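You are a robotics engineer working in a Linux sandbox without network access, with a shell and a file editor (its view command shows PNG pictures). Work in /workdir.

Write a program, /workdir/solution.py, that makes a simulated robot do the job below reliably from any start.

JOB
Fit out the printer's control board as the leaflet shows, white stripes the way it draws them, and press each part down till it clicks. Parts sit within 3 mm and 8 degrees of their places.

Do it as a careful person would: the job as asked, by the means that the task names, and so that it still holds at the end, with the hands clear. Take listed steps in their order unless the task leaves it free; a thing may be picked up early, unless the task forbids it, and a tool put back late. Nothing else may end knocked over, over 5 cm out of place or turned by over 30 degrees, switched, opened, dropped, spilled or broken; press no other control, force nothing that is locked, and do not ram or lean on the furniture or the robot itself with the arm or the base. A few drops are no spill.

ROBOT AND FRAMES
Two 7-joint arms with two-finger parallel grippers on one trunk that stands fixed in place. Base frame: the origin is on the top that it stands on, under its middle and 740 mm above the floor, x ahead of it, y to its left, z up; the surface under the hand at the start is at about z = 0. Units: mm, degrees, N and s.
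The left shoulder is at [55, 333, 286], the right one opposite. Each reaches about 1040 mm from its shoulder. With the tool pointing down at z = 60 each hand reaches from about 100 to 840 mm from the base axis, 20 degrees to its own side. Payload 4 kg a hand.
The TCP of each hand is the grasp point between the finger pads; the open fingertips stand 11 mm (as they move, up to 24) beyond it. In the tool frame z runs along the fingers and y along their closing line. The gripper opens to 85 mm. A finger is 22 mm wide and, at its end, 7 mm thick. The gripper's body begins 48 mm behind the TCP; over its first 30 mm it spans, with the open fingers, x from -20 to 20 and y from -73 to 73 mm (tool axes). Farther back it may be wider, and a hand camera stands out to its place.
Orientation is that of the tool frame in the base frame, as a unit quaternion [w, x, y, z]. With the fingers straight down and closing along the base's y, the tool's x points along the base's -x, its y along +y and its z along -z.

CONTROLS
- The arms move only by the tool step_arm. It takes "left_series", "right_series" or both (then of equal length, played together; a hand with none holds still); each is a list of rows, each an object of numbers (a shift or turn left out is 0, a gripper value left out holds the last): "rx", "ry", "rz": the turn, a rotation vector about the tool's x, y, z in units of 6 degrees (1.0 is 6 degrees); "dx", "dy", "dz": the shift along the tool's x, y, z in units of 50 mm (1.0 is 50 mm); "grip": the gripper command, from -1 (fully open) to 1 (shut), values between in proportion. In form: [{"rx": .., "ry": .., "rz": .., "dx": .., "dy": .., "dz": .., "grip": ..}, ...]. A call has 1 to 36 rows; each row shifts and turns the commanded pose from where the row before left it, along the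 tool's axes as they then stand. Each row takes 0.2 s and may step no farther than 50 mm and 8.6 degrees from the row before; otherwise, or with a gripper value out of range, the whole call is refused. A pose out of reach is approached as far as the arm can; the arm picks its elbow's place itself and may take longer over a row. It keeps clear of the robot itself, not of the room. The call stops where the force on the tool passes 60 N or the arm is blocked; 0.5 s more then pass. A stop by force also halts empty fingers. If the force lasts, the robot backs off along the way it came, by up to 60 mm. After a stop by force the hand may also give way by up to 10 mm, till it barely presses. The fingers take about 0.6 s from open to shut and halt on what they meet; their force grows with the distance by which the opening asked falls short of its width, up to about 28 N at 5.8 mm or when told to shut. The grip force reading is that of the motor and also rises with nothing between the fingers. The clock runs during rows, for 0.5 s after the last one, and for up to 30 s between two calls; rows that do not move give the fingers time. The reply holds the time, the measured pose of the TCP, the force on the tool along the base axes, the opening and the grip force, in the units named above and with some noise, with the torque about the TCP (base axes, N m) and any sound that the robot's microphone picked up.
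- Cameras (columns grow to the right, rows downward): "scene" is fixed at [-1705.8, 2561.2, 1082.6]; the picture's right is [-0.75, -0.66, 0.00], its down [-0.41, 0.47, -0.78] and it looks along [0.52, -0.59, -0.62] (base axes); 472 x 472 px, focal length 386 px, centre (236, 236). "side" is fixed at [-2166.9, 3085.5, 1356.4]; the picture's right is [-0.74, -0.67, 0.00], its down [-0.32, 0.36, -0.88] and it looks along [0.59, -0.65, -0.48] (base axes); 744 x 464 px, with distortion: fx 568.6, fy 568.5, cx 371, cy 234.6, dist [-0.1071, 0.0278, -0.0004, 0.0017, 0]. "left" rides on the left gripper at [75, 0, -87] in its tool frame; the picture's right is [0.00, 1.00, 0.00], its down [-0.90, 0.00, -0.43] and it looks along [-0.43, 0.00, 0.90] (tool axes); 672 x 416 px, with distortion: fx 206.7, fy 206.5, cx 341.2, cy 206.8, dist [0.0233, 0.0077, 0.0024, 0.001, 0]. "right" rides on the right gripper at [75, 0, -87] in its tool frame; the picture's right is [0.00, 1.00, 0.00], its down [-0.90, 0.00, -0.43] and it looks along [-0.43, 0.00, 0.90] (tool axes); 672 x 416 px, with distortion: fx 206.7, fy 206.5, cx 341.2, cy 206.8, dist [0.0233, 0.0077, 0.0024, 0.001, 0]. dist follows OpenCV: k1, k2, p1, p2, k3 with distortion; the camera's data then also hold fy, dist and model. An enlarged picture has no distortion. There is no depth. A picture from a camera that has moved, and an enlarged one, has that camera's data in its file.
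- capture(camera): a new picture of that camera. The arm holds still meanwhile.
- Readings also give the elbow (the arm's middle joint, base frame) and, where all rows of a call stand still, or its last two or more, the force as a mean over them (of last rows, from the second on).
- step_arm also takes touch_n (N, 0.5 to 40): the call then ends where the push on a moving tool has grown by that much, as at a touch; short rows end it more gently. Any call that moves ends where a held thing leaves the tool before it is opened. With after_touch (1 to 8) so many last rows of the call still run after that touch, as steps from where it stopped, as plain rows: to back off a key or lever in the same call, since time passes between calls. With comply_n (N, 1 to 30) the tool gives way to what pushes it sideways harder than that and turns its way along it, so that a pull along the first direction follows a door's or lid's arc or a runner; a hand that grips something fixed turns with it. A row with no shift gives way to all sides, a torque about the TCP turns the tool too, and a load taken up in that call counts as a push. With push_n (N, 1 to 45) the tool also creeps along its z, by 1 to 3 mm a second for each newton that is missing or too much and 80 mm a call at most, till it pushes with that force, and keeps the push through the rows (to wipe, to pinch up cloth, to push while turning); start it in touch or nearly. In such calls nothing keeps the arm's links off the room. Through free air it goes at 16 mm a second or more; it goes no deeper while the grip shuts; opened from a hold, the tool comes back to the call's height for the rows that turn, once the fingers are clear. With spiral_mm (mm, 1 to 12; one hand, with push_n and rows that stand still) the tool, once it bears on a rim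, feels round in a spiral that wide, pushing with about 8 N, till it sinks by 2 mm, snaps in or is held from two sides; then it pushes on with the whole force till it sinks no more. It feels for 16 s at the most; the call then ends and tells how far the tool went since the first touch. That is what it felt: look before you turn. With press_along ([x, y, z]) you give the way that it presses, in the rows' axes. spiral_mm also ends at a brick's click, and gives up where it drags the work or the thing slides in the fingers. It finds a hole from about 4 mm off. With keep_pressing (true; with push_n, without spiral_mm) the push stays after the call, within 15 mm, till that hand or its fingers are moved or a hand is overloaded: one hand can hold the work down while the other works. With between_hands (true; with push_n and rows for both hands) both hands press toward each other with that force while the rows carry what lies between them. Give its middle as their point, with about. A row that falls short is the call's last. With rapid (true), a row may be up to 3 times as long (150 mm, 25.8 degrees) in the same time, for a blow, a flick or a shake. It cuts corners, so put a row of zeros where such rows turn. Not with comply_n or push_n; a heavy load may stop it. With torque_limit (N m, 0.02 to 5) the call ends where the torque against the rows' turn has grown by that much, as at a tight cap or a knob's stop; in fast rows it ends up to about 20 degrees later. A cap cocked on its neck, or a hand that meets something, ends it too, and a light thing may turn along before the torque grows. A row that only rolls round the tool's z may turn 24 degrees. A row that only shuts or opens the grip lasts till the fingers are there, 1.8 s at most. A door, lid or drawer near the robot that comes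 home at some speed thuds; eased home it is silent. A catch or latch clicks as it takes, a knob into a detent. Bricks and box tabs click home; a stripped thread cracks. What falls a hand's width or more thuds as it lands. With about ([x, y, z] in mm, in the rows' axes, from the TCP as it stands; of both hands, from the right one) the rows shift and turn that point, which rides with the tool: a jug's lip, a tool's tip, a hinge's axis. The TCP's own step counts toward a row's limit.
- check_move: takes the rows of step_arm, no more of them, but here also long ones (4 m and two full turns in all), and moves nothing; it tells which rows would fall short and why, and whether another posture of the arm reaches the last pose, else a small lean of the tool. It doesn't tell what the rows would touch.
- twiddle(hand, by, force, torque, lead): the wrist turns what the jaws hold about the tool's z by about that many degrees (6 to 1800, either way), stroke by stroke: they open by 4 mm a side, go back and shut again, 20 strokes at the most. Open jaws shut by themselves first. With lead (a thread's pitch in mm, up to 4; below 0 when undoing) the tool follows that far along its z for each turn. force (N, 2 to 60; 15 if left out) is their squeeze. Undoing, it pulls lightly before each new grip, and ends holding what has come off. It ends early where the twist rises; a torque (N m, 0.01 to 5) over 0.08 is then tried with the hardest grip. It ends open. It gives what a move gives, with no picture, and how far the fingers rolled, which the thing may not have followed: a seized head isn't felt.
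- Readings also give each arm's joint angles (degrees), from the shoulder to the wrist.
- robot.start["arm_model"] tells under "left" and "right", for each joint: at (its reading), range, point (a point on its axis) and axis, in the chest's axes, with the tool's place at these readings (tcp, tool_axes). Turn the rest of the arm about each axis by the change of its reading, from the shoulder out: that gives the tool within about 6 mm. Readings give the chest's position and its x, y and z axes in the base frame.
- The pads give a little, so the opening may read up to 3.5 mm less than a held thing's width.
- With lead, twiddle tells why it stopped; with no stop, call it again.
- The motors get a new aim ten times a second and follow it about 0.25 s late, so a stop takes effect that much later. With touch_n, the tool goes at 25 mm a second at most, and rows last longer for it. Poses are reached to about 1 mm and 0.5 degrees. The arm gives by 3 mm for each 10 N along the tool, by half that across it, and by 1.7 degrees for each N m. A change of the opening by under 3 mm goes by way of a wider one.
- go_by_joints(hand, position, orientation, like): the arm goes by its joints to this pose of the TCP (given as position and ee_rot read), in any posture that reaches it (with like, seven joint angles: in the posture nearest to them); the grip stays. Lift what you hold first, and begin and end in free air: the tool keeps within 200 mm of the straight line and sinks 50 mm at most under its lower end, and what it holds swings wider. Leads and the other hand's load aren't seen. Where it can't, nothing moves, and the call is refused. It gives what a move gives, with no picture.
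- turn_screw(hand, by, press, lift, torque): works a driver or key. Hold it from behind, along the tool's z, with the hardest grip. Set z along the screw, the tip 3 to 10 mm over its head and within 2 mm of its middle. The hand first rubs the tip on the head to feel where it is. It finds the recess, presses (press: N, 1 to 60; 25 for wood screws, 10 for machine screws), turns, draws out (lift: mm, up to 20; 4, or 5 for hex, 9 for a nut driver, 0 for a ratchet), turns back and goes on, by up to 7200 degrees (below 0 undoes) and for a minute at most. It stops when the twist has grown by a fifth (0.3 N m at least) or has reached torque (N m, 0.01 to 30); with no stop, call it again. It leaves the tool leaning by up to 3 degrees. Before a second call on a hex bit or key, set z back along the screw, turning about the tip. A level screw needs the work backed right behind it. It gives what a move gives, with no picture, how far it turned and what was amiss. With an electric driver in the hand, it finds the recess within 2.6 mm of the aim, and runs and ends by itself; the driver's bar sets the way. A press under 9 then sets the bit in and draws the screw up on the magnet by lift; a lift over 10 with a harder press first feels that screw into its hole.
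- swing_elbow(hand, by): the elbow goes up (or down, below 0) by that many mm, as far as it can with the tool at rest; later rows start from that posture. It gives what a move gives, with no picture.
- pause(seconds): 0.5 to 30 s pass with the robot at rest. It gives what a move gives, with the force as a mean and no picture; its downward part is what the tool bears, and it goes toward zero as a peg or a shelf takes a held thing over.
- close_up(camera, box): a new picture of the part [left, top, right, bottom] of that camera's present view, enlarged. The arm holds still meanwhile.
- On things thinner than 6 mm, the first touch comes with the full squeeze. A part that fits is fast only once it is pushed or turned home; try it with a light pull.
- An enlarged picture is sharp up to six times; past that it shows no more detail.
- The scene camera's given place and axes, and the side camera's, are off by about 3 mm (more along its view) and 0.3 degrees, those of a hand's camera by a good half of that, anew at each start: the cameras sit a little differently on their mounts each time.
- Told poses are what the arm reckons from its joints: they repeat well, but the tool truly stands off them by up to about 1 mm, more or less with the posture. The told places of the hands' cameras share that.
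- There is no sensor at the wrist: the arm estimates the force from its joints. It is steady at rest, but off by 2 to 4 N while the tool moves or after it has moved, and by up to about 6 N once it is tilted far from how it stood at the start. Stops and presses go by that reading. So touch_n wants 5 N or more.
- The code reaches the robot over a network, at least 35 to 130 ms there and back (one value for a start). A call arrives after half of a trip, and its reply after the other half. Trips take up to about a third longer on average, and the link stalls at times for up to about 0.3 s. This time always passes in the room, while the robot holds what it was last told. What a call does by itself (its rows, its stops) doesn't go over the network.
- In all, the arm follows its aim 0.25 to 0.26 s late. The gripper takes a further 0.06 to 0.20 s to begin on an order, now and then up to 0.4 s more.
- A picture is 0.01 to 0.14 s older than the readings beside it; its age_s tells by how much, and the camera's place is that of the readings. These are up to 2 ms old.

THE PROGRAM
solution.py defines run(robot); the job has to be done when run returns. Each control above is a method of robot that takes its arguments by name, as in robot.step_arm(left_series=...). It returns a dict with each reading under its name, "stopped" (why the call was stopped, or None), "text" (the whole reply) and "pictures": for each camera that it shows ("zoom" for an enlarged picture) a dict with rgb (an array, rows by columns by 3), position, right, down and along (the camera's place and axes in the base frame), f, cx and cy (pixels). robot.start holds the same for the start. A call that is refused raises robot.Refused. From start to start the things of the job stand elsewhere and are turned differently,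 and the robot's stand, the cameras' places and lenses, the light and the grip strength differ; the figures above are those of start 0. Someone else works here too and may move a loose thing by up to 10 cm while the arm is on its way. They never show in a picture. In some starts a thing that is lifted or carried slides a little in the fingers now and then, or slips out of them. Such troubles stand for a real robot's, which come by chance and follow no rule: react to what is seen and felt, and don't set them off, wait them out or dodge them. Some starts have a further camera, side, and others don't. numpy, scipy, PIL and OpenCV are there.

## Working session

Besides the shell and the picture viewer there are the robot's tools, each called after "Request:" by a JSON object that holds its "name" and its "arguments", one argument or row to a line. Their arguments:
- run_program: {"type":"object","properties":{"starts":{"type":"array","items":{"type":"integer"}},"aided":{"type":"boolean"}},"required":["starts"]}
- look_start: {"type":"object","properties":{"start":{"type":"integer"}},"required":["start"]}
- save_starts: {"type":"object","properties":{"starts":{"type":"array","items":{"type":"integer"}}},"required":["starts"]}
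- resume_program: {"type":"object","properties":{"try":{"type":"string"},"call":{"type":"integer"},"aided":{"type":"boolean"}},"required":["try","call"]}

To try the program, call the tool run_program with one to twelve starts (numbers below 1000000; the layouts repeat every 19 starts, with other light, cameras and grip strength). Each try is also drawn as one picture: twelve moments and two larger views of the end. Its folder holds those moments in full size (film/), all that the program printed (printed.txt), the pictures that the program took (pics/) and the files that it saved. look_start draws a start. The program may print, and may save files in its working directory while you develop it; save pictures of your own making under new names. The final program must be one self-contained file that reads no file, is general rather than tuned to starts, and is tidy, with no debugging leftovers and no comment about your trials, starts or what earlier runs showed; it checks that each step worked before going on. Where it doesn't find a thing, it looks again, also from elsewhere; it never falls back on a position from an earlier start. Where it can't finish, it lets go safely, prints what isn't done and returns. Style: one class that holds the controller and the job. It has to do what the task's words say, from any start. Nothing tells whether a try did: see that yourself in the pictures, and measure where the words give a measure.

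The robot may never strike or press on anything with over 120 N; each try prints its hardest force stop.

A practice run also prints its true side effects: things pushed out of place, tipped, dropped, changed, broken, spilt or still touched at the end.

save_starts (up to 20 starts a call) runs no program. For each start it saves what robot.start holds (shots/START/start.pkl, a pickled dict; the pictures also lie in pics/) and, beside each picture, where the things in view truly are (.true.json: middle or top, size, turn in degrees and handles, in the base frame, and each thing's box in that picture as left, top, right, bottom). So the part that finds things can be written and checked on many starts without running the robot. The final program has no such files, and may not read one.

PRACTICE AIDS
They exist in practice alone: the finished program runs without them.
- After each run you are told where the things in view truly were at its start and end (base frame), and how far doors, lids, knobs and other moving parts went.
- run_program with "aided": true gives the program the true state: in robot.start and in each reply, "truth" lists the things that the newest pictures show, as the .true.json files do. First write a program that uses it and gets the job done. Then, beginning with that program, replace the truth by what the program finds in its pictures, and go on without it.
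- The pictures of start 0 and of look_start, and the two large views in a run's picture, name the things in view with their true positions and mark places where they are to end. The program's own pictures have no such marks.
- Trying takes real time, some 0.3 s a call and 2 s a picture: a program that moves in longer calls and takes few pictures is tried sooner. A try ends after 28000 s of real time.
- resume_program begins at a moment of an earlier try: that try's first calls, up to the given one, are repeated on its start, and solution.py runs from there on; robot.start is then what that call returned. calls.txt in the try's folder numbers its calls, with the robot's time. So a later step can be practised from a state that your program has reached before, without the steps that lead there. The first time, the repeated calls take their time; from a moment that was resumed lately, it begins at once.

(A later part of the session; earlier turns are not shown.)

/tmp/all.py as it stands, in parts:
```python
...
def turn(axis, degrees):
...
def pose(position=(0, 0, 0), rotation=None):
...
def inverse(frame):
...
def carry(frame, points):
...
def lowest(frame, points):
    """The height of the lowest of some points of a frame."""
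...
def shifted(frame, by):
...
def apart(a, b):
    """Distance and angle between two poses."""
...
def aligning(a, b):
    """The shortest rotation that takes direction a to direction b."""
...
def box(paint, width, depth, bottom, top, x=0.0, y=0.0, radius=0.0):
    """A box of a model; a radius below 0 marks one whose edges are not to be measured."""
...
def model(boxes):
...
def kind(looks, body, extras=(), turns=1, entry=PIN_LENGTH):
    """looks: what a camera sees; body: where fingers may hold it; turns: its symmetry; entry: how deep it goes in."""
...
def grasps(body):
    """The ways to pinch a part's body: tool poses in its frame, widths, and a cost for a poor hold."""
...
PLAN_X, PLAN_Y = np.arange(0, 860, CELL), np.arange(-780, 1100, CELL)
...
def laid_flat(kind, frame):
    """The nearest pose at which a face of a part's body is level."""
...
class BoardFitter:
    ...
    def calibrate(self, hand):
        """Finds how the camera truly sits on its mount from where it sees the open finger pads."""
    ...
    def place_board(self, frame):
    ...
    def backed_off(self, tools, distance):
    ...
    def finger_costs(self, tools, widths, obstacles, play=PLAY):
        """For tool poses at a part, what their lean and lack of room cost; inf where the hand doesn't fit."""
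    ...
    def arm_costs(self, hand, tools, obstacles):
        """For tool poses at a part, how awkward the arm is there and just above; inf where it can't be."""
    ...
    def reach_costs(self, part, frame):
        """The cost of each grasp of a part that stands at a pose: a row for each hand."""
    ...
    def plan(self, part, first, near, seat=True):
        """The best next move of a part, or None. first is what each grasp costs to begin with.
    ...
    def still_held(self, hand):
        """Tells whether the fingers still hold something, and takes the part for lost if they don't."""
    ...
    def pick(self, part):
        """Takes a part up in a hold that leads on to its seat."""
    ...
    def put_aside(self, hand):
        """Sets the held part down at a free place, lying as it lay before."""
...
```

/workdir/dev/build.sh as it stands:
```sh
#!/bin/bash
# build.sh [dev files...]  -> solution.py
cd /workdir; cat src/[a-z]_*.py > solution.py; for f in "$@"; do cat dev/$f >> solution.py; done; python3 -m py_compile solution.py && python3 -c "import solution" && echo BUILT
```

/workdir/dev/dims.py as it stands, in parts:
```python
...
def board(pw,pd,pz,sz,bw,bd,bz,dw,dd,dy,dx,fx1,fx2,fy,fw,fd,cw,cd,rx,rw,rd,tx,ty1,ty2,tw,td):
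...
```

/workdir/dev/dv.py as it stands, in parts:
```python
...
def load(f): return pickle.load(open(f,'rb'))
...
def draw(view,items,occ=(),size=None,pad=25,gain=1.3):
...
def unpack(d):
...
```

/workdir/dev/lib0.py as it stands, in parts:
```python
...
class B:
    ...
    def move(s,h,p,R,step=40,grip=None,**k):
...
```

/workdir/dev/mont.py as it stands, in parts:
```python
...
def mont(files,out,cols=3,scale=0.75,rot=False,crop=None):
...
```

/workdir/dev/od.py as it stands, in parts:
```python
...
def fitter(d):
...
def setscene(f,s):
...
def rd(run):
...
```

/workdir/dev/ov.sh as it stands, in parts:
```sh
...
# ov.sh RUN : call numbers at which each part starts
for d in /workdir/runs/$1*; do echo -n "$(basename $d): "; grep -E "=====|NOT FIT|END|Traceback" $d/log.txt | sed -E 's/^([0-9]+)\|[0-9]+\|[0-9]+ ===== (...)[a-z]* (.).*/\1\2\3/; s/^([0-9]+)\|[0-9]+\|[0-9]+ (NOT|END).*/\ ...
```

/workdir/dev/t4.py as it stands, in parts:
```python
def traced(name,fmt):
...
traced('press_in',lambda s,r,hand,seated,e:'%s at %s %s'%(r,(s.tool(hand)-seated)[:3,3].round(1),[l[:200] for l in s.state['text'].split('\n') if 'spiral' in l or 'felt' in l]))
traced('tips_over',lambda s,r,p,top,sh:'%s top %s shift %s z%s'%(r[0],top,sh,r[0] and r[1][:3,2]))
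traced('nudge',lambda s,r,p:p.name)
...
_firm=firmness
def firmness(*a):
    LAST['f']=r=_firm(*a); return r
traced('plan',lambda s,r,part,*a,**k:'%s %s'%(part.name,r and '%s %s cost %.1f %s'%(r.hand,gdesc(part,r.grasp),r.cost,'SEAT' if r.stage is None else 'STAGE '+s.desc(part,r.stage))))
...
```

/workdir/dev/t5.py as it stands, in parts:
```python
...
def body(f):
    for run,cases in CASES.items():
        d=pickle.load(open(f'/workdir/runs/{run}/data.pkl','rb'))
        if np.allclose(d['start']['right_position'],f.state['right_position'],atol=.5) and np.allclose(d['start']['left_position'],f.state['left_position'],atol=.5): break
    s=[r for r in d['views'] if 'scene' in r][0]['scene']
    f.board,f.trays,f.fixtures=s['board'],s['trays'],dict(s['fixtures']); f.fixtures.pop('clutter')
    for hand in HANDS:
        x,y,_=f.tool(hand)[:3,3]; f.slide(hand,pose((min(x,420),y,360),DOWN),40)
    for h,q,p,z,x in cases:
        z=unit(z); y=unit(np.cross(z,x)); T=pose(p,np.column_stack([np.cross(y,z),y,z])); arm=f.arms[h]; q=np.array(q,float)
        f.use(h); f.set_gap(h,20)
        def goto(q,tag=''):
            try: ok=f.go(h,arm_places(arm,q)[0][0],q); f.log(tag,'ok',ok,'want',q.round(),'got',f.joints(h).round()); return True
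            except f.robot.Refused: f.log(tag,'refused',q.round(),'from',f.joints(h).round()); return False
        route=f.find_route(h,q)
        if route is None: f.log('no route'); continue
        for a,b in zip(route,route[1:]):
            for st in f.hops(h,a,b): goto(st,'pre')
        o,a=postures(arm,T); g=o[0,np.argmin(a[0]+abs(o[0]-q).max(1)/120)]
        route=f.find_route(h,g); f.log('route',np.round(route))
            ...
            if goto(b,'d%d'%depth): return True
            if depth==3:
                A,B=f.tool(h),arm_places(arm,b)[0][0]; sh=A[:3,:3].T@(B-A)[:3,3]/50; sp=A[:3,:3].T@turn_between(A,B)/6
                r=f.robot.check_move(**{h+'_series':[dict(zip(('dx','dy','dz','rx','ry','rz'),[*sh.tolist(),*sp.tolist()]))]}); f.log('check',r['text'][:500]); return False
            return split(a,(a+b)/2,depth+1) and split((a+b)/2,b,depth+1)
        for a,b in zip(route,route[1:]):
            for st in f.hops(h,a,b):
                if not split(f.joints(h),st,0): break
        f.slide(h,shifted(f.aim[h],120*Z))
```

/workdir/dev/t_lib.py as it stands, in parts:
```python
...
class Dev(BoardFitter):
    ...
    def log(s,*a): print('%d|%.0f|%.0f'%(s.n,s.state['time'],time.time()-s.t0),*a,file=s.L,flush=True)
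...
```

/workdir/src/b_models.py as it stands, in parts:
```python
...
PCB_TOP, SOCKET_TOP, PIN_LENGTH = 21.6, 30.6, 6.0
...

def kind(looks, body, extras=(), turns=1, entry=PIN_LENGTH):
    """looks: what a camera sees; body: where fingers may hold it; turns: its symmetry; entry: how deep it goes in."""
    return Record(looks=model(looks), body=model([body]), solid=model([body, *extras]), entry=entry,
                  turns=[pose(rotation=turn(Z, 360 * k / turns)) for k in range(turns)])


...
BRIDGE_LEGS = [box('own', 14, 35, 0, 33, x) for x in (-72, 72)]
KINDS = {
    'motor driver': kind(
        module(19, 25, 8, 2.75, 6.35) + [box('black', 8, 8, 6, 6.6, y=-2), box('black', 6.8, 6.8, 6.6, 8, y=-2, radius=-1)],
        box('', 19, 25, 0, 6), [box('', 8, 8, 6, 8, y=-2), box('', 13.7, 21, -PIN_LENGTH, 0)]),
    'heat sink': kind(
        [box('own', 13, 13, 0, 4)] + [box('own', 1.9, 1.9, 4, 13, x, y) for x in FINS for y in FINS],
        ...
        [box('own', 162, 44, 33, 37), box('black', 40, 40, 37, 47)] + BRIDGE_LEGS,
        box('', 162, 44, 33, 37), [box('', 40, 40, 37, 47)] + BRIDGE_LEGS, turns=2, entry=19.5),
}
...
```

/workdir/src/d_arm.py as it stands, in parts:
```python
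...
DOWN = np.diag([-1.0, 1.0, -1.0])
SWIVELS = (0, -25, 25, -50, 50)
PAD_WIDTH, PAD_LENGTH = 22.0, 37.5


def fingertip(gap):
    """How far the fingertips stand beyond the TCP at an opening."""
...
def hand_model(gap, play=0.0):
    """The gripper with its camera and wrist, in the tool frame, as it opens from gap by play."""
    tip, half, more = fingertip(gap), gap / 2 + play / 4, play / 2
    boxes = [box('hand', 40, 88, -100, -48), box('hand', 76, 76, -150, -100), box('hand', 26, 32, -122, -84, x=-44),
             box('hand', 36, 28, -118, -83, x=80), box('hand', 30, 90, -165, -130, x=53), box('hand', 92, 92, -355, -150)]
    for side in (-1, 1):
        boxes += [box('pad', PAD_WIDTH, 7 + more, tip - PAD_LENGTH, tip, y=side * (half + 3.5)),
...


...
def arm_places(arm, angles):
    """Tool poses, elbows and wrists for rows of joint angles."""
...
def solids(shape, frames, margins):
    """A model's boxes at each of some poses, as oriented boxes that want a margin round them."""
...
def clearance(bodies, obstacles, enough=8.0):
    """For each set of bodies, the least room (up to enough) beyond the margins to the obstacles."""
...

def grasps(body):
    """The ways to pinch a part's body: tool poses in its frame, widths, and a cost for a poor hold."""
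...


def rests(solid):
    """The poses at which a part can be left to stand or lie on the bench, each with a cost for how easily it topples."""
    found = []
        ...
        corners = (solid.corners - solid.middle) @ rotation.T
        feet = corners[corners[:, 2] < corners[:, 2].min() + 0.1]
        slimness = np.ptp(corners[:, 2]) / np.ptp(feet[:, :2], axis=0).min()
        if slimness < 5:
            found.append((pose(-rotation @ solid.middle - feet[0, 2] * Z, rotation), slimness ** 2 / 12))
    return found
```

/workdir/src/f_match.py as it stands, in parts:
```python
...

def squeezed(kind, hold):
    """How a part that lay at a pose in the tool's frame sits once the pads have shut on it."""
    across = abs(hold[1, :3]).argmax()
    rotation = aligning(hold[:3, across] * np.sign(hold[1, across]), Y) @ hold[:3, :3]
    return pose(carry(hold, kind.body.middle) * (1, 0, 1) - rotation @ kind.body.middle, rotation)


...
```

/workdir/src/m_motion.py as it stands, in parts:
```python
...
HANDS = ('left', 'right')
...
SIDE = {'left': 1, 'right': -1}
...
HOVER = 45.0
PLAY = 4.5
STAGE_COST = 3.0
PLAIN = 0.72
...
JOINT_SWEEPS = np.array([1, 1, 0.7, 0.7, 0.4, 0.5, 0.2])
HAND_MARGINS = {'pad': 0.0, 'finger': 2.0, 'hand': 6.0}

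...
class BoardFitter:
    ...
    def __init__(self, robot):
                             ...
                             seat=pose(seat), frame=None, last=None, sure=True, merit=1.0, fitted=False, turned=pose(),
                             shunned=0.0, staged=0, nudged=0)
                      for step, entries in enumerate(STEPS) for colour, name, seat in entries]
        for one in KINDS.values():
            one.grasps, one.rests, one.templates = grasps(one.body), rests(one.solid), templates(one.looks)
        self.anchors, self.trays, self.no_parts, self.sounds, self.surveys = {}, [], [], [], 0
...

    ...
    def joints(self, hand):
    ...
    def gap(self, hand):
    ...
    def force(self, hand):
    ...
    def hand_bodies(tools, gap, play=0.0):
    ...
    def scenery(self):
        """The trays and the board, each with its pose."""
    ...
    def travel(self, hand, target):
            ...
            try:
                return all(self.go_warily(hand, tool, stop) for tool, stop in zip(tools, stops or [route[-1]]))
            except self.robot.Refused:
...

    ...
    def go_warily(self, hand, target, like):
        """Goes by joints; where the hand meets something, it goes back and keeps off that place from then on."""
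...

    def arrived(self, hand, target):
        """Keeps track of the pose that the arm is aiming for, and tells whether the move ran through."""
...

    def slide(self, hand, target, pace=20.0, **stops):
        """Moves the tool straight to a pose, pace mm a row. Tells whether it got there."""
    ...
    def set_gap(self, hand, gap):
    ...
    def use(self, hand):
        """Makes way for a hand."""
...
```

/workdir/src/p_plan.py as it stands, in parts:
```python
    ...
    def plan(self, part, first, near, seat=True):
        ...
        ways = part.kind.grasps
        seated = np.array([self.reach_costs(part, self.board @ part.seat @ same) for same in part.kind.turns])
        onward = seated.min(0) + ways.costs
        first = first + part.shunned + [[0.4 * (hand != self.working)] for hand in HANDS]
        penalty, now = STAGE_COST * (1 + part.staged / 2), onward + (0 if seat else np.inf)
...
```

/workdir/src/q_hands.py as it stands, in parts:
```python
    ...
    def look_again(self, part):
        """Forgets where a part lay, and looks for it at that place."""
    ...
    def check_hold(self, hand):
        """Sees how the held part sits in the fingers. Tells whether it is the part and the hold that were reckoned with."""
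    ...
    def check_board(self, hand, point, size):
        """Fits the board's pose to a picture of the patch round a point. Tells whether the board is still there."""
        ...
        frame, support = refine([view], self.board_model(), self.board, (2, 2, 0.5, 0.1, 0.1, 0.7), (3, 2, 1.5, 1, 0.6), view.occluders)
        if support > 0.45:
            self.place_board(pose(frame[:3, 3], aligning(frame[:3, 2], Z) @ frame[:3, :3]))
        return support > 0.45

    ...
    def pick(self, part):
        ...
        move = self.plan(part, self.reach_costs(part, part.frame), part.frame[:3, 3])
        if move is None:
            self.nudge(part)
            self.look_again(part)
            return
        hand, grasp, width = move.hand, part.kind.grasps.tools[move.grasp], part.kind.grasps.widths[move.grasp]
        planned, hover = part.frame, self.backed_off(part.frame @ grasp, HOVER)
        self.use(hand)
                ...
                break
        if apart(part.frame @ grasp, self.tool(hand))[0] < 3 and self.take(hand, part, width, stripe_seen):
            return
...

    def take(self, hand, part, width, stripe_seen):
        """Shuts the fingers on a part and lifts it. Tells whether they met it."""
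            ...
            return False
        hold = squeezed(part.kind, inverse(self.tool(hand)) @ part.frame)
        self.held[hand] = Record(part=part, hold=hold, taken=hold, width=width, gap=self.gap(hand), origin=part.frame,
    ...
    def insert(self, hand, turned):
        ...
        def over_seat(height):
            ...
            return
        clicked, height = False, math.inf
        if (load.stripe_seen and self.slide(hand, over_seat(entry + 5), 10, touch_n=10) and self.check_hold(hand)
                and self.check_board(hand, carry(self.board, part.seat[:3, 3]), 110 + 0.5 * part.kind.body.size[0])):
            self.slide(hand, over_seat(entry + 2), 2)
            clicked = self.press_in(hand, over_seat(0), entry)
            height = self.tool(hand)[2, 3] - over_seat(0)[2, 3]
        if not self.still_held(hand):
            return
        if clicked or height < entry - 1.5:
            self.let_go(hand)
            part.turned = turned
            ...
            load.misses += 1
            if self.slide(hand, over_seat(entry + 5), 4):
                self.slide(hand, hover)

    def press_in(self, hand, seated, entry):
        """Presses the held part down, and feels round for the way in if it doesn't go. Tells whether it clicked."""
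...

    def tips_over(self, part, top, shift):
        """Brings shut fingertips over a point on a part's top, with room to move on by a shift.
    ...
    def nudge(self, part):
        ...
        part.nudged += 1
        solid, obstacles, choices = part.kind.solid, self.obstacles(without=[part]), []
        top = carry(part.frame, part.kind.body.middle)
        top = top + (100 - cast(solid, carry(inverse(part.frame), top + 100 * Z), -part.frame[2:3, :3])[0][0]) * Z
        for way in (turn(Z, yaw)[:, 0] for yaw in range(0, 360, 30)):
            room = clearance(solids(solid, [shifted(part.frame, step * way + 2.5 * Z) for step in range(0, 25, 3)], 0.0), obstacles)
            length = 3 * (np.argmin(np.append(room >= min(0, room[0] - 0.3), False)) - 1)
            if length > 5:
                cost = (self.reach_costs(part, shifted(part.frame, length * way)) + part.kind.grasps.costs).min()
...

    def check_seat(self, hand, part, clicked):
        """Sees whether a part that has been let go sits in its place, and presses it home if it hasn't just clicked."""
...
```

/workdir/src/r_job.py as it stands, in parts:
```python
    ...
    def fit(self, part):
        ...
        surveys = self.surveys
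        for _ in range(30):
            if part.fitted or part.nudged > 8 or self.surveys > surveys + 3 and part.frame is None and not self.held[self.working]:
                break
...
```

```bash
cd /workdir && sed -E 's/^([0-9]+)\|[0-9]+\|[0-9]+/\1/; s/  +/ /g; s/\. / /g; s/\[ /[/g' runs/023_start81/log.txt | cut -c1-600
```

```text
0 at [-2 52 -26 106 -22 52 138.] [321.9 -65.3 66.7] gap 0.0 other [-84 -2 6 105 0 78 -90.] [59.6 620 330 ]
1 d0 ok True want [23 43 0 122 -69 49 -21.] got [23 43 -0 122 -68 48 -21.] 
1 back
2 d0 ok True want [-2 52 -26 106 -22 52 138.] got [-1 52 -26 106 -23 53 138.] 
2 raised
4 d0 ok True want [23 34 0 121 -61 53 -33.] got [22 34 -1 121 -61 53 -32.] 
```

```bash
cd /workdir && python3 - <<'E'
s=open('dev/t5.py').read()
s=s.replace("s=[r for r in d['views'] if 'scene' in r][0]['scene']","s=[r for r in d['views'] if 'prior' in r][0]['scene']")
s=s.replace("f.fixtures.pop('clutter')","f.fixtures.pop('clutter'); f.anchors=s['anchors']; f.ground=s['ground']; f.bare=d['bare']; f.blobs=~f.bare; f.places=np.stack(np.meshgrid(PLAN_X, PLAN_Y, 6.0), -1)[:, :, 0]\n    for p,F in zip(f.parts,s['frames']): p.frame=F")
s=s.replace("        f.use(h); f.set_gap(h,20)\n","""        f.use(h); f.set_gap(h,85); f.calibrate(h)
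        part=min((p for p in f.parts if p.frame is not None and p.kind_name=='heat sink'),key=lambda p:np.linalg.norm(p.frame[:3,3]-(300,SIDE[h]*200,0)))
        part.shunned=np.array([[0 if x==h else 99] for x in HANDS])*np.ones(len(part.kind.grasps.costs))
        for _ in range(3):
            if not f.held[h]: f.pick(part)
        f.log('HELD',bool(f.held[h]),f.gap(h))
""")
s=s.replace("        f.slide(h,shifted(f.aim[h],120*Z))","        f.log('gap',f.gap(h)); f.slide(h,shifted(f.aim[h],120*Z))\n        if f.still_held(h): f.put_aside(h)")
open('dev/t5.py','w').write(s)
E
dev/build.sh t_lib.py t5.py
```

```text
BUILT
```

Request:
{"name": "run_program", "arguments": {
  "starts": [81,78]
}}

```text
start 81: the program ran to its end; ended at 117 s after 62 calls; force stops 0; side effects: none; picture: runs/024_start81/film.png
truly, at the start (base frame, mm): control board middle [458.0, -50.0, 21.0], turned -90.0 degrees; purple motor driver middle [429.0, 375.0, 7.0], turned 68.0 degrees; green motor driver middle [387.0, 150.0, 11.0], turned 81.0 degrees; red motor driver middle [362.0, 328.0, 7.0], turned -114.0 degrees; orange motor driver middle [327.0, 57.0, 7.0], turned 26.0 degrees; processor module middle [423.0, -384.0, 15.0], turned 160.0 degrees; bed relay middle [174.0, -157.0, 12.0], turned 72.0 degrees; blue fuse middle [334.0, -165.0, 3.0], turned -120.0 degrees; red fuse middle [181.0, -8.0, 3.0], turned 103.0 degrees; green terminal plug middle [438.0, -186.0, 12.0], turned -54.0 degrees; grey terminal plug middle [225.0, -176.0, 12.0], turned -156.0 degrees; purple heat sink middle [304.0, 96.0, 7.0], turned -155.0 degrees; green heat sink middle [417.0, 194.0, 11.0], turned 155.0 degrees; red heat sink middle [282.0, -89.0, 7.0],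 turned -106.0 degrees; orange heat sink middle [303.0, -18.0, 7.0], turned 7.0 degrees; fan bridge middle [556.0, 316.0, 24.0], turned -63.0 degrees
truly, at the end (base frame, mm): control board middle [458.0, -50.0, 21.0], turned -90.0 degrees; purple motor driver middle [429.0, 375.0, 7.0], turned 68.0 degrees; green motor driver middle [387.0, 150.0, 11.0], turned 81.0 degrees; red motor driver middle [362.0, 328.0, 7.0], turned -114.0 degrees; orange motor driver middle [327.0, 57.0, 7.0], turned 26.0 degrees; processor module middle [423.0, -384.0, 15.0], turned 160.0 degrees; bed relay middle [174.0, -157.0, 12.0], turned 72.0 degrees; blue fuse middle [334.0, -165.0, 3.0], turned -120.0 degrees; red fuse middle [181.0, -8.0, 3.0], turned 103.0 degrees; green terminal plug middle [438.0, -186.0, 12.0], turned -54.0 degrees; grey terminal plug middle [225.0, -176.0, 12.0], turned -156.0 degrees; purple heat sink middle [352.0, -76.0, 7.0], turned -155.0 degrees; green heat sink middle [417.0, 194.0, 11.0], turned 155.0 degrees; red heat sink middle [352.0, -28.0, 7.0], turned -106.0 degrees; orange heat sink middle [303.0, -18.0, 7.0], turned 7.0 degrees; fan bridge middle [556.0, 316.0, 24.0], turned -63.0 degrees

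start 78: the program ran to its end; ended at 47 s after 26 calls; force stops 0; side effects: cb sink z is still touched; picture: runs/024_start78/film.png
truly, at the start (base frame, mm): control board middle [364.0, 113.0, 21.0], turned -91.0 degrees; purple motor driver middle [231.0, 193.0, 7.0], turned -109.0 degrees; green motor driver middle [608.0, 453.0, 7.0], turned -36.0 degrees; red motor driver middle [561.0, 439.0, 7.0], turned 47.0 degrees; orange motor driver middle [244.0, 321.0, 14.0], turned 176.0 degrees; processor module middle [86.0, -48.0, 7.0], turned 145.0 degrees; bed relay middle [214.0, 62.0, 12.0], turned 38.0 degrees; blue fuse middle [255.0, 8.0, 3.0], turned 164.0 degrees; green terminal plug middle [87.0, -112.0, 12.0], turned -125.0 degrees; grey terminal plug middle [178.0, 141.0, 12.0], turned -1.0 degrees; green heat sink middle [305.0, 504.0, 7.0], turned 142.0 degrees; red heat sink middle [285.0, 253.0, 7.0], turned -139.0 degrees; fan bridge middle [438.0, 460.0, 24.0], turned -90.0 degrees; board leaflet middle [532.0, 111.0, 133.0], turned -91.0 degrees; right module tray middle [268.0, -100.0, 7.0], turned -90.0 degrees; left module tray middle [271.0, 388.0, 7.0], turned -95.0 degrees
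truly, at the end (base frame, mm): control board middle [364.0, 113.0, 21.0], turned -91.0 degrees; green motor driver middle [608.0, 453.0, 7.0], turned -36.0 degrees; red motor driver middle [561.0, 439.0, 7.0], turned 47.0 degrees; orange motor driver middle [244.0, 321.0, 14.0], turned 176.0 degrees; processor module middle [86.0, -48.0, 7.0], turned 145.0 degrees; green terminal plug middle [87.0, -112.0, 12.0], turned -125.0 degrees; green heat sink middle [305.0, 504.0, 7.0], turned 142.0 degrees; red heat sink middle [383.0, 66.0, 208.0], turned -89.0 degrees; fan bridge middle [438.0, 460.0, 24.0], turned -90.0 degrees; board leaflet middle [532.0, 111.0, 133.0], turned -91.0 degrees; right module tray middle [268.0, -100.0, 7.0], turned -90.0 degrees; blue lead middle [263.0, -590.0, 3.0]; left module tray middle [271.0, 388.0, 7.0], turned -95.0 degrees; yellow lead middle [287.0, -530.0, 3.0]; red lead middle [311.0, -590.0, 3.0]; black plug middle [335.0, -580.0, 8.0], turned 180.0 degrees
```

```bash
cd /workdir && for s in 81 78; do echo == $s; sed -E 's/^([0-9]+)\|[0-9]+\|[0-9]+/\1/; s/  +/ /g; s/\. / /g; s/\[ /[/g' runs/024_start$s/log.txt | grep -v REFUSED | cut -c1-500; done
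```

```text
== 81
17 HELD True 12.9
18 pre ok True want [23 39 -13 116 -12 40 128.] got [25 39 -10 116 -14 40 130.]
19 pre ok True want [-2 52 -26 106 -23 53 138.] got [-2 52 -26 106 -23 53 138.]
19 route [[-2 52 -26 106 -23 53 138.]
 [23 42 0 122 -69 49 -21.]]
20 d0 refused [23 42 0 122 -69 49 -21.] from [-2 52 -26 106 -23 53 138.]
21 d1 ok True want [11 47 -13 114 -46 51 59.] got [11 47 -13 114 -46 51 59.]
22 d1 ok True want [23 42 0 122 -69 49 -21.] got [24 42 0 122 -69 49 -21.]
22 gap 12.9
48 HELD True 12.9
49 pre ok True want [41 24 -2 124 -52 -4 82.] got [43 24 0 124 -43 -3 73.]
50 pre refused [40 20 -2 122 -106 -36 55.] from [43 24 0 124 -43 -3 73.]
50 route [[43 24 0 124 -43 -3 73.]
 [59 34 0 111 46 33 57.]
 [65 43 0 109 83 40 42.]]
51 d0 ok True want [59 34 0 111 46 33 57.] got [61 34 2 112 44 32 58.]
52 d0 ok True want [65 43 0 109 83 40 42.] got [65 43 -0 109 83 40 42.]
52 gap 12.9
== 78
18 HELD True 13.3
19 pre ok True want [41 24 -18 123 -77 28 72.] got [39 24 -20 123 -77 27 72.]
19 route [[39 24 -20 123 -77 27 72.]
 [59 26 0 131 -102 -26 48.]]
20 d0 refused [59 26 0 131 -102 -26 48.] from [39 24 -20 123 -77 27 72.]
21 d1 ok True want [49 25 -10 127 -90 1 60.] got [49 25 -11 127 -86 0 57.]
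22 d1 ok True want [59 26 0 131 -102 -26 48.] got [58 26 -2 131 -102 -27 48.]
22 gap 13.3
```

```bash
cd /workdir && python3 - <<'E'
def sub(p,a,b):
    s=open(p).read(); assert s.count(a)==1,(p,a,s.count(a)); open(p,'w').write(s.replace(a,b))
# refused moves are halved
sub('src/m_motion.py',"return all(self.go_warily(hand, tool, stop) for tool, stop","return all(self.go_in_pieces(hand, tool, stop) for tool, stop")
sub('src/m_motion.py','''    def arrived(self, hand, target):''','''    def go_in_pieces(self, hand, target, like, halvings=3):
        """Goes by joints, in two halves where the robot refuses the whole move."""
        try:
            return self.go_warily(hand, target, like)
        except self.robot.Refused:
            if not halvings:
                raise
        middle = (self.joints(hand) + like) / 2
        return (self.go_in_pieces(hand, arm_places(self.arms[hand], middle)[0][0], middle, halvings - 1)
                and self.go_in_pieces(hand, target, like, halvings - 1))

    def arrived(self, hand, target):''')
# palm hides too
sub('src/d_arm.py',"boxes = [box('hand', 40, 88, -100, -48),","boxes = [box('palm', 40, 88, -100, -48),")
sub('src/m_motion.py',"'finger': 2.0, 'hand': 6.0}","'finger': 2.0, 'palm': 6.0, 'hand': 6.0}")
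sub('src/q_hands.py',"""        if support > 0.45:
            self.place_board(pose(frame[:3, 3], aligning(frame[:3, 2], Z) @ frame[:3, :3]))
        return support > 0.45""","""        if support > 0.4:
            self.place_board(pose(frame[:3, 3], aligning(frame[:3, 2], Z) @ frame[:3, :3]))
        return support > 0.4""")
# handles
sub('src/b_models.py','''def kind(looks, body, extras=(), turns=1, entry=PIN_LENGTH):
    """looks: what a camera sees; body: where fingers may hold it; turns: its symmetry; entry: how deep it goes in."""
    return Record(looks=model(looks), body=model([body]), solid=model([body, *extras]), entry=entry,
                  turns=[pose(rotation=turn(Z, 360 * k / turns)) for k in range(turns)])''','''def kind(looks, body, extras=(), handles=(), turns=1, entry=PIN_LENGTH):
    """A kind of part.

    looks: what a camera sees; body: where fingers hold it to fit it; extras: what else is in their way;
    handles: where they may hold it to turn it over; turns: its symmetry; entry: how deep it goes in.
    """
    return Record(looks=model(looks), body=model([body]), solid=model([body, *extras, *handles]), handles=handles,
                  turns=[pose(rotation=turn(Z, 360 * k / turns)) for k in range(turns)], entry=entry)''')
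sub('src/b_models.py',"[box('', 40, 40, 37, 47)] + BRIDGE_LEGS, turns=2","[box('', 40, 40, 37, 47)], BRIDGE_LEGS, turns=2")
s=open('src/d_arm.py').read(); a=s.index('def grasps(body):'); b=s.index('def rests(solid):')
s=s[:a]+'''def pinches(body, axis):
    """The ways to pinch a box along one of its axes: a tool pose in its frame, and a cost for a poor hold."""
    width, length, height = body.size[[axis, 1 - axis, 2]]
    along, up = (line.ravel() for line in np.meshgrid(*(np.arange(0.25, size, 0.5) - size / 2 for size in (length, height))))
    for sign, lean in itertools.product((1, -1), range(-180, 180, 15)):
        closing = sign * np.eye(3)[axis]
        axes = np.column_stack([np.cross(closing, -Z), closing, -Z]) @ turn(Y, lean)
        face = (np.outer(along, np.eye(3)[1 - axis]) + np.outer(up, Z)) @ axes
        for side, depth in itertools.product(np.arange(-9, 9.1, 3 if length > 6 else 0.75),
                                             np.arange(-6, min(12, face[:, 2].max() + 2), 0.7)):
            pinched = (abs(face[:, 0] - side) < PAD_WIDTH / 2) & (face[:, 2] < depth)
            area = pinched.sum() / 4
            if area > 14 and depth - face[pinched, 2].min() > 2.6:
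                yield (pose(body.middle + axes @ (side, 0, depth - fingertip(width)), axes),
                       150 / area + abs(along[pinched].mean()) / 3 + abs(side) / 30 + 0.3 * axis)


def grasps(kind):
    """The ways to hold a part: tool poses in its frame, widths, costs, and whether it can be fitted in that hold."""
    places = [(kind.body, axis) for axis in np.flatnonzero(kind.body.size[:2] < 60)]
    places += [(model([handle]), 0) for handle in kind.handles]
    found = []
    for body, axis in places:
        ways, width = list(pinches(body, axis)), body.size[axis]
        room = clearance(solids(hand_model(width, PLAY), [tool for tool, _ in ways], 0.0), solids(kind.solid, pose(), 0.0), 1.0)
        found += [(tool, width, cost + 2 * (body is not kind.body), body is kind.body)
                  for (tool, cost), free in zip(ways, room) if free > -0.1]
    return Record(**{name: np.array(column) for name, column in zip(('tools', 'widths', 'costs', 'fitting'), zip(*found))})


'''+s[b:]
s=s.replace("feet = corners[corners[:, 2] < corners[:, 2].min() + 0.1]","feet = corners[corners[:, 2] < corners[:, 2].min() + 0.03 * solid.size.max()]")
s=s.replace("feet[0, 2] * Z","feet[:, 2].min() * Z")
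s=s.replace("PAD_WIDTH, PAD_LENGTH = 22.0, 37.5\n","PAD_WIDTH, PAD_LENGTH = 22.0, 37.5\nPLAY = 4.5\n")
open('src/d_arm.py','w').write(s)
sub('src/m_motion.py',"PLAY = 4.5\n","")
sub('src/m_motion.py',"grasps(one.body)","grasps(one)")
sub('src/p_plan.py',"for same in part.kind.turns])\n        onward","for same in part.kind.turns])\n        seated[..., ~ways.fitting] = np.inf\n        onward")
sub('src/f_match.py','''def squeezed(kind, hold):
    """How a part that lay at a pose in the tool's frame sits once the pads have shut on it."""''','''def squeezed(hold, grip):
    """How a part that lay at a pose in the tool's frame sits once the pads have shut round a point of it."""''')
sub('src/f_match.py',"pose(carry(hold, kind.body.middle) * (1, 0, 1) - rotation @ kind.body.middle, rotation)","pose(carry(hold, grip) * (1, 0, 1) - rotation @ grip, rotation)")
sub('src/q_hands.py',"self.take(hand, part, width, stripe_seen):","self.take(hand, part, grasp, width, stripe_seen):")
sub('src/q_hands.py',"def take(self, hand, part, width, stripe_seen):","def take(self, hand, part, grasp, width, stripe_seen):")
sub('src/q_hands.py',"squeezed(part.kind, inverse(self.tool(hand)) @ part.frame)","squeezed(inverse(self.tool(hand)) @ part.frame, carry(grasp, (0, 0, fingertip(width) - 5)))")
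E
cat > /tmp/a.py <<'E'
t0=__import__('time').time()
exec(open('/workdir/dev/od.py').read())
d=rd('021_start88'); f=fitter(d); print(time.time()-t0)
for n,k in KINDS.items():
    tot=sum(len(list(pinches(k.body,a))) for a in np.flatnonzero(k.body.size[:2]<60))
    print(n,tot,k.grasps.fitting.sum(),len(k.grasps.costs),[(r[2,:3].round().tolist(),round(c,1)) for r,c in k.rests])
E
python3 /tmp/a.py
```

```text
7.368714094161987
motor driver 13668 13668 13668 [([0.0, 0.0, 1.0], np.float64(0.1)), ([0.0, 1.0, 0.0], np.float64(1.4)), ([0.0, -1.0, 0.0], np.float64(1.4)), ([-1.0, 0.0, 0.0], np.float64(0.8)), ([1.0, 0.0, 0.0], np.float64(0.8))]
heat sink 14352 14352 14352 [([0.0, 0.0, 1.0], np.float64(0.1)), ([0.0, 1.0, 0.0], np.float64(0.1)), ([0.0, -1.0, 0.0], np.float64(0.1)), ([-1.0, 0.0, 0.0], np.float64(0.1)), ([1.0, 0.0, 0.0], np.float64(0.1))]
processor module 14496 14496 14496 [([0.0, 0.0, 1.0], np.float64(0.1)), ([-1.0, 0.0, 0.0], np.float64(1.1)), ([1.0, 0.0, 0.0], np.float64(1.1))]
relay 17332 17332 17332 [([0.0, 0.0, 1.0], np.float64(0.4)), ([0.0, 1.0, 0.0], np.float64(0.1)), ([0.0, -1.0, 0.0], np.float64(0.1)), ([-1.0, 0.0, 0.0], np.float64(0.1)), ([1.0, 0.0, 0.0], np.float64(0.1))]
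fuse 24710 24710 24710 [([0.0, 1.0, 0.0], np.float64(1.1)), ([0.0, -1.0, 0.0], np.float64(1.1)), ([-1.0, 0.0, 0.0], np.float64(0.0)), ([1.0, 0.0, 0.0], np.float64(0.0))]
terminal plug 17008 17008 17008 [([0.0, 0.0, 1.0], np.float64(1.2)), ([0.0, 1.0, 0.0], np.float64(0.1)), ([0.0, -1.0, 0.0], np.float64(0.1)), ([-1.0, 0.0, 0.0], np.float64(0.1)), ([1.0, 0.0, 0.0], np.float64(0.1))]
fan bridge 7360 4192 13152 [([0.0, 0.0, 1.0], np.float64(0.2)), ([0.0, 1.0, 0.0], np.float64(0.1)), ([0.0, -1.0, 0.0], np.float64(0.1)), ([-1.0, 0.0, 0.0], np.float64(1.6)), ([1.0, 0.0, 0.0], np.float64(1.6))]
```

```bash
cd /workdir && python3 - <<'E'
def sub(p,a,b):
    s=open(p).read(); assert s.count(a)==1,(p,a,s.count(a)); open(p,'w').write(s.replace(a,b))
sub('src/d_arm.py',"slimness ** 2 / 12))","slimness ** 2 / 12 + (np.ptp(corners[:, 2]) / 80) ** 2))")
sub('src/q_hands.py',"""        if move is None:
            self.nudge(part)
            self.look_again(part)
""","""        if move is None:
            if part.stuck:
                self.nudge(part)
            part.stuck += 1
            self.look_again(part)
""")
sub('src/m_motion.py',"nudged=0","stuck=0")
sub('src/r_job.py',"part.nudged > 8","part.stuck > 10")
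sub('src/r_job.py',"range(30)","range(50)")
sub('src/q_hands.py',"""        clicked, height = False, math.inf
        if (load.stripe_seen and self.slide(hand, over_seat(entry + 5), 10, touch_n=10) and self.check_hold(hand)
                and self.check_board(hand, carry(self.board, part.seat[:3, 3]), 110 + 0.5 * part.kind.body.size[0])):
            self.slide(hand, over_seat(entry + 2), 2)
            clicked = self.press_in(hand, over_seat(0), entry)
            height = self.tool(hand)[2, 3] - over_seat(0)[2, 3]
        if not self.still_held(hand):
            return
        if clicked or height < entry - 1.5:
""","""        ready = (load.stripe_seen and self.slide(hand, over_seat(entry + 5), 10, touch_n=10) and self.check_hold(hand)
                 and self.check_board(hand, carry(self.board, part.seat[:3, 3]), 110 + 0.5 * part.kind.body.size[0])
                 and self.slide(hand, over_seat(entry + 2), 2))
        clicked = ready and self.press_in(hand, over_seat(0), entry)
        if not self.still_held(hand):
            return
        x, y, height = (self.tool(hand) - over_seat(0))[:3, 3]
        if clicked or ready and height < entry - 1.5 and math.hypot(x, y) < 2.5:
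""")
sub('src/q_hands.py',"if self.slide(hand, over_seat(entry + 5), 4):\n                self.slide(hand, hover)","if self.slide(hand, shifted(self.tool(hand), max(1, entry + 5 - height) * Z), 4):\n                self.slide(hand, hover)")
s=open('src/q_hands.py').read(); a=s.index('    def tips_over('); b=s.index('    def check_seat(')
new='''    # -------------------------------------------------------------- working with the fingertips

    def bring_tips(self, tools, gaps, costs):
        """Brings the fingers to near the best of some tool poses. Gives the hand and that pose, or None twice."""
        some, obstacles, choices = np.flatnonzero(np.isfinite(costs)), self.obstacles(), []
        for hand in HANDS if len(some) else ():
            total = costs[some] + self.arm_costs(hand, tools[some], obstacles) + (hand != self.working)
            choices += [(cost + apart(tools[k], self.tool(hand))[1] / 180, hand, k) for k, cost in zip(some, total) if np.isfinite(cost)]
        for _, hand, k in sorted(choices)[:3]:
            self.use(hand)
            self.set_gap(hand, gaps[k])
            if self.travel(hand, self.backed_off(tools[k], HOVER - 10)):
                self.slide(hand, self.backed_off(tools[k], 10), 10, touch_n=10)
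                return hand, tools[k]
        return None, None

    def tips_away(self, hand):
        self.slide(hand, self.backed_off(self.tool(hand), 10), 4)
        self.slide(hand, self.backed_off(self.aim[hand], HOVER - 10))

    def pushers(self, part, heading, length):
        """Tool poses at which a fingertip stands just behind a part to push it along a heading, with openings and costs."""
        axes, heights = turn(Z, heading), carry(part.frame, part.kind.solid.corners)[:, 2]
        middle, way = carry(part.frame, part.kind.body.middle) * (1, 1, 0), axes[:, 0]
        steps, found = np.arange(0, part.kind.solid.size.max() / 2 + 30), []
        for gap, sides in ((0, (-7, 7)), (60, (30, 37)), (60, (-30, -37))):
            tip, tools, costs = np.array([(x * PAD_WIDTH / 2, y, fingertip(gap)) for x in (-1, 1) for y in sides]), [], []
            for yaw, ahead, aside, high, offset in itertools.product(range(0, 360, 90), *[(-30, 0, 30)] * 2, (0, 1), (-4, 0, 4)):
                rotation = axes @ turn(Y, ahead) @ turn(X, aside) @ turn(Z, yaw) @ DOWN
                corners = tip @ rotation.T
                foot = corners[corners[:, 2] < corners[:, 2].min() + 0.1].mean(0)
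                height = heights.max() - 3 if high else heights.min() + 1.8
                tools.append(pose(middle + offset * axes[:, 1] + height * Z - foot, rotation))
                costs.append(high + abs(offset) / 4 + abs(aside) / 20 + (yaw % 180 == 0) * (0.5 + gap / 100))
            clear = np.array([clearance(self.hand_bodies(pose(-step * way) @ tools, gap), solids(part.kind.solid, part.frame, 0.0), 3.0)
                              for step in steps]) > 2.2
            found += [(shifted(tool, -steps[first] * way), gap, cost) for tool, first, cost in zip(tools, clear.argmax(0), costs) if first]
        tools, gaps, costs = (np.array(column) for column in zip(*found))
        costs += self.finger_costs(tools, gaps, self.obstacles(), 0)
        for some in np.linspace(0, length + 2, 4)[1:]:
            costs += self.finger_costs(pose(some * way) @ tools, gaps, self.obstacles(without=[part]), 0) / 3
        return tools, gaps, costs

    def nudge(self, part):
        """Pushes a part that the fingers can't get round to a freer place."""
        obstacles, choices = self.obstacles(without=[part]), []
        for heading in range(0, 360, 30):
            frames = [shifted(part.frame, step * turn(Z, heading)[:, 0]) for step in range(0, 25, 3)]
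            room = clearance(solids(part.kind.solid, pose(2.5 * Z) @ frames, 0.0), obstacles)
            free = np.argmin(np.append(room >= min(0, room[0] - 0.3), False)) - 1
            for k in {min(free, 4), free} - {0, 1}:
                cost = (self.reach_costs(part, frames[k]) + part.kind.grasps.costs).min()
                choices.append((min(cost, 20) - 0.3 * k + 0.3 * part.stuck * self.random.normal(), heading, 3 * k))
        for _, heading, length in sorted(choices):
            (hand, tool), way = self.bring_tips(*self.pushers(part, heading, length)), turn(Z, heading)[:, 0]
            if hand:
                if self.slide(hand, tool, 3, touch_n=8):
                    self.slide(hand, shifted(tool, (length + 2) * way), 3, touch_n=10)
                    part.frame = shifted(part.frame, ((self.tool(hand) - tool)[:3, 3] @ way - 2) * way)
                    self.slide(hand, shifted(self.aim[hand], -2 * way), 3)
                self.tips_away(hand)
                self.set_gap(hand, 40)
                return

    def press_home(self, part):
        """Presses a part that stands in its seat down with the shut fingertips. Tells whether it clicked."""
        top = carry(part.frame, part.kind.solid.high[:, 2].max() * Z)
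        axes = [self.board[:3, :3] @ turn(Z, yaw) @ DOWN @ turn(Y, lean) for yaw in range(0, 360, 30) for lean in range(-45, 46, 15)]
        tools = np.array([pose(top - rotation @ (-np.sign(rotation[2, 0].round(3)) * PAD_WIDTH / 2, 0, fingertip(0)), rotation)
                          for rotation in axes])
        shut = np.zeros(len(tools))
        hand, tool = self.bring_tips(tools, shut, 4 * self.finger_costs(pose(-4 * Z) @ tools, shut, self.obstacles(without=[part]), 0))
        if hand is None:
            return False
        self.sounds.clear()
        self.slide(hand, shifted(tool, 3 * Z), 3)
        for depth in (7, 11, 15, 19):
            if not self.slide(hand, shifted(tool, -depth * Z), 2) or 'snap' in self.sounds or self.force(hand)[2] > 30:
                break
        self.tips_away(hand)
        return self.sounds[-1:] == ['snap']

'''
open('src/q_hands.py','w').write(s[:a]+new+s[b:])
sub('dev/t4.py',"traced('tips_over',lambda s,r,p,top,sh:'%s top %s shift %s z%s'%(r[0],top,sh,r[0] and r[1][:3,2]))","traced('bring_tips',lambda s,r,t,g,c:'%s n%d %s'%(r[0],np.isfinite(c).sum(),r[0] and 'at %s z%s y%s gap %.0f'%(r[1][:3,3].round(1),r[1][:3,2],r[1][:3,1],s.gap(r[0]))))\ntraced('pushers',lambda s,r,p,h,l:'heading %d length %d best %.1f'%(h,l,r[2].min()))")
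sub('dev/t4.py',"def firmness(*a):\n    LAST['f']=r=_firm(*a)","def firmness(*a,**k):\n    LAST['f']=r=_firm(*a,**k)")
E
cat > dev/o_push.py <<'E'
exec(open('/workdir/dev/od.py').read())
def trial(f,p,frame,n=3):
    p.frame=frame; p.stuck=1; out=[]
    for i in range(n):
        t0=time.time(); m=f.plan(p,f.reach_costs(p,p.frame),p.frame[:3,3])
        if m: out.append('plan %s w%.0f c%.1f %s'%(m.hand,p.kind.grasps.widths[m.grasp],m.cost,'SEAT' if m.stage is None else 'STAGE up%s'%m.stage[2,:3].round())); break
        log=[]; cur={}
        def travel(h,T): return True
        def slide(h,T,*a,**k): cur['T']=T; f.aim[h]=T; return True
        f.travel=travel; f.slide=slide; f.use=lambda h:0; f.set_gap=lambda h,g:log.append(g); f.tool=lambda h:cur.get('T',pose((300,0,100),DOWN))
        b=p.frame; f.nudge(p); p.stuck+=1; out.append('push %s gap %s (%.0fs)'%((p.frame-b)[:3,3].round()[:2],log[:1],time.time()-t0))
        if not log: break
    return out
if __name__=='__main__':
  for run,call,name in (('021_start85',487,'red fuse'),('020_start80',484,'red fuse'),('021_start88',829,'pale fan bridge')):
    d=rd(run); f=fitter(d); P={p.name:p for p in f.parts}; r=[r for r in d['views'] if r['call']==call and 'answers' in r][0]; setscene(f,r['scene'])
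    print(run,trial(f,P[name],r['answers'][0][1]))
E
python3 dev/o_push.py
```

```text
021_start85 ['push [24.  0.] gap [np.int64(0)] (5s)', 'plan left w19 c16.4 STAGE up[-1.  0.  0.]']
020_start80 ['push [21. 12.] gap [np.int64(0)] (10s)', 'push [12. 21.] gap [np.int64(60)] (13s)', 'push [-21.  12.] gap [np.int64(0)] (16s)']
021_start88 ['plan left w14 c25.6 STAGE up[0. 1. 0.]']
```

```bash
cd /workdir && cat > /tmp/a.py <<'E'
exec(open('/workdir/dev/od.py').read())
ims=[]
for run,calls in (('020_start80',(484,514)),('021_start85',(487,))):
  d=rd(run); f=fitter(d); P={p.name:p for p in f.parts}; p=P['red fuse']
  for r in d['views']:
    if r['call'] in calls and 'answers' in r: 
        setscene(f,r['scene']); v=unpack(r); ims.append(cv2.resize(draw(v,[(p.kind.looks,r['answers'][0][1])]+f.scenery(),gain=1.1),None,fx=.35,fy=.35,interpolation=cv2.INTER_AREA))
mont(ims,'pics/m.png',3,1)
E
python3 /tmp/a.py
```

```text
(no output)
```

View /workdir/pics/m.png

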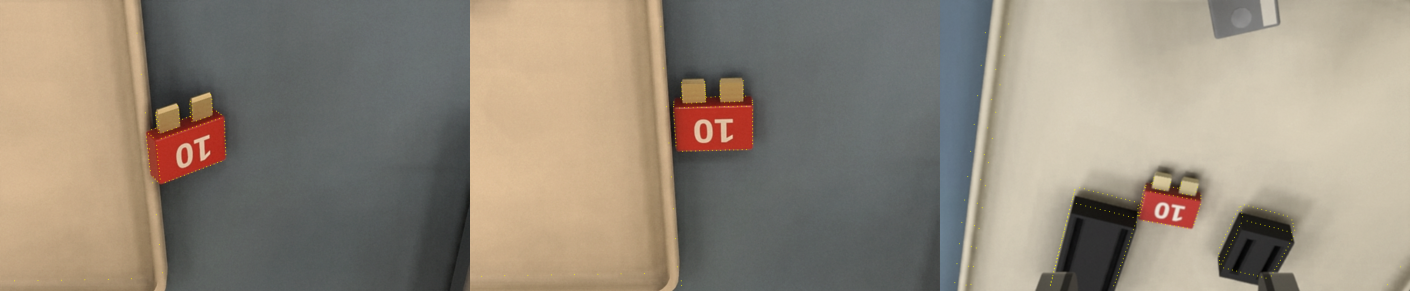

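```bash
cd /workdir && python3 - <<'E'
def sub(p,a,b):
    s=open(p).read(); assert s.count(a)==1,(p,a,s.count(a)); open(p,'w').write(s.replace(a,b))
sub('src/q_hands.py',"""        obstacles, choices = self.obstacles(without=[part]), []
        for heading in range(0, 360, 30):
            frames = [shifted(part.frame, step * turn(Z, heading)[:, 0]) for step in range(0, 25, 3)]
            room = clearance(solids(part.kind.solid, pose(2.5 * Z) @ frames, 0.0), obstacles)
""","""        solid, obstacles, choices = part.kind.solid, self.obstacles(without=[part]), []
        rest = laid_flat(part.kind, part.frame)
        rest[2, 3] += lowest(part.frame, solid.corners) - lowest(rest, solid.corners)
        for heading in range(0, 360, 30):
            shifts = np.array([pose(step * turn(Z, heading)[:, 0]) for step in range(0, 31, 3)])
            room = clearance(solids(solid, shifts @ shifted(part.frame, 2.5 * Z), 0.0), obstacles)
""")
sub('src/q_hands.py',"for k in {min(free, 4), free} - {0, 1}:\n                cost = (self.reach_costs(part, frames[k])","for k in {min(free, 5), free} - {0, 1}:\n                cost = (self.reach_costs(part, shifts[k] @ rest)")
sub('src/q_hands.py',"- 0.3 * k + 0.3 * part.stuck","- 0.2 * k + 0.3 * part.stuck")
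sub('dev/o_push.py',"('020_start80',484,'red fuse'),('021_start88',829,'pale fan bridge')","('020_start80',484,'red fuse'),('020_start80',514,'red fuse')")
sub('dev/o_push.py',"p.stuck+=1;","p.stuck+=1; R=laid_flat(p.kind,p.frame); R[2,3]+=lowest(p.frame,p.kind.solid.corners)-lowest(R,p.kind.solid.corners); p.frame=R;")
E
python3 dev/o_push.py
```

```text
021_start85 ['push [30. -0.] gap [np.int64(0)] (5s)', 'plan left w19 c16.4 STAGE up[-1.  0.  0.]']
020_start80 ['push [26. 15.] gap [np.int64(0)] (6s)', 'push [15. 26.] gap [np.int64(60)] (7s)', 'plan right w19 c15.9 STAGE up[1. 0. 0.]']
020_start80 ['push [-30.   0.] gap [np.int64(60)] (7s)', 'push [30. -0.] gap [np.int64(60)] (6s)', 'push [-30.   0.] gap [np.int64(60)] (6s)']
```

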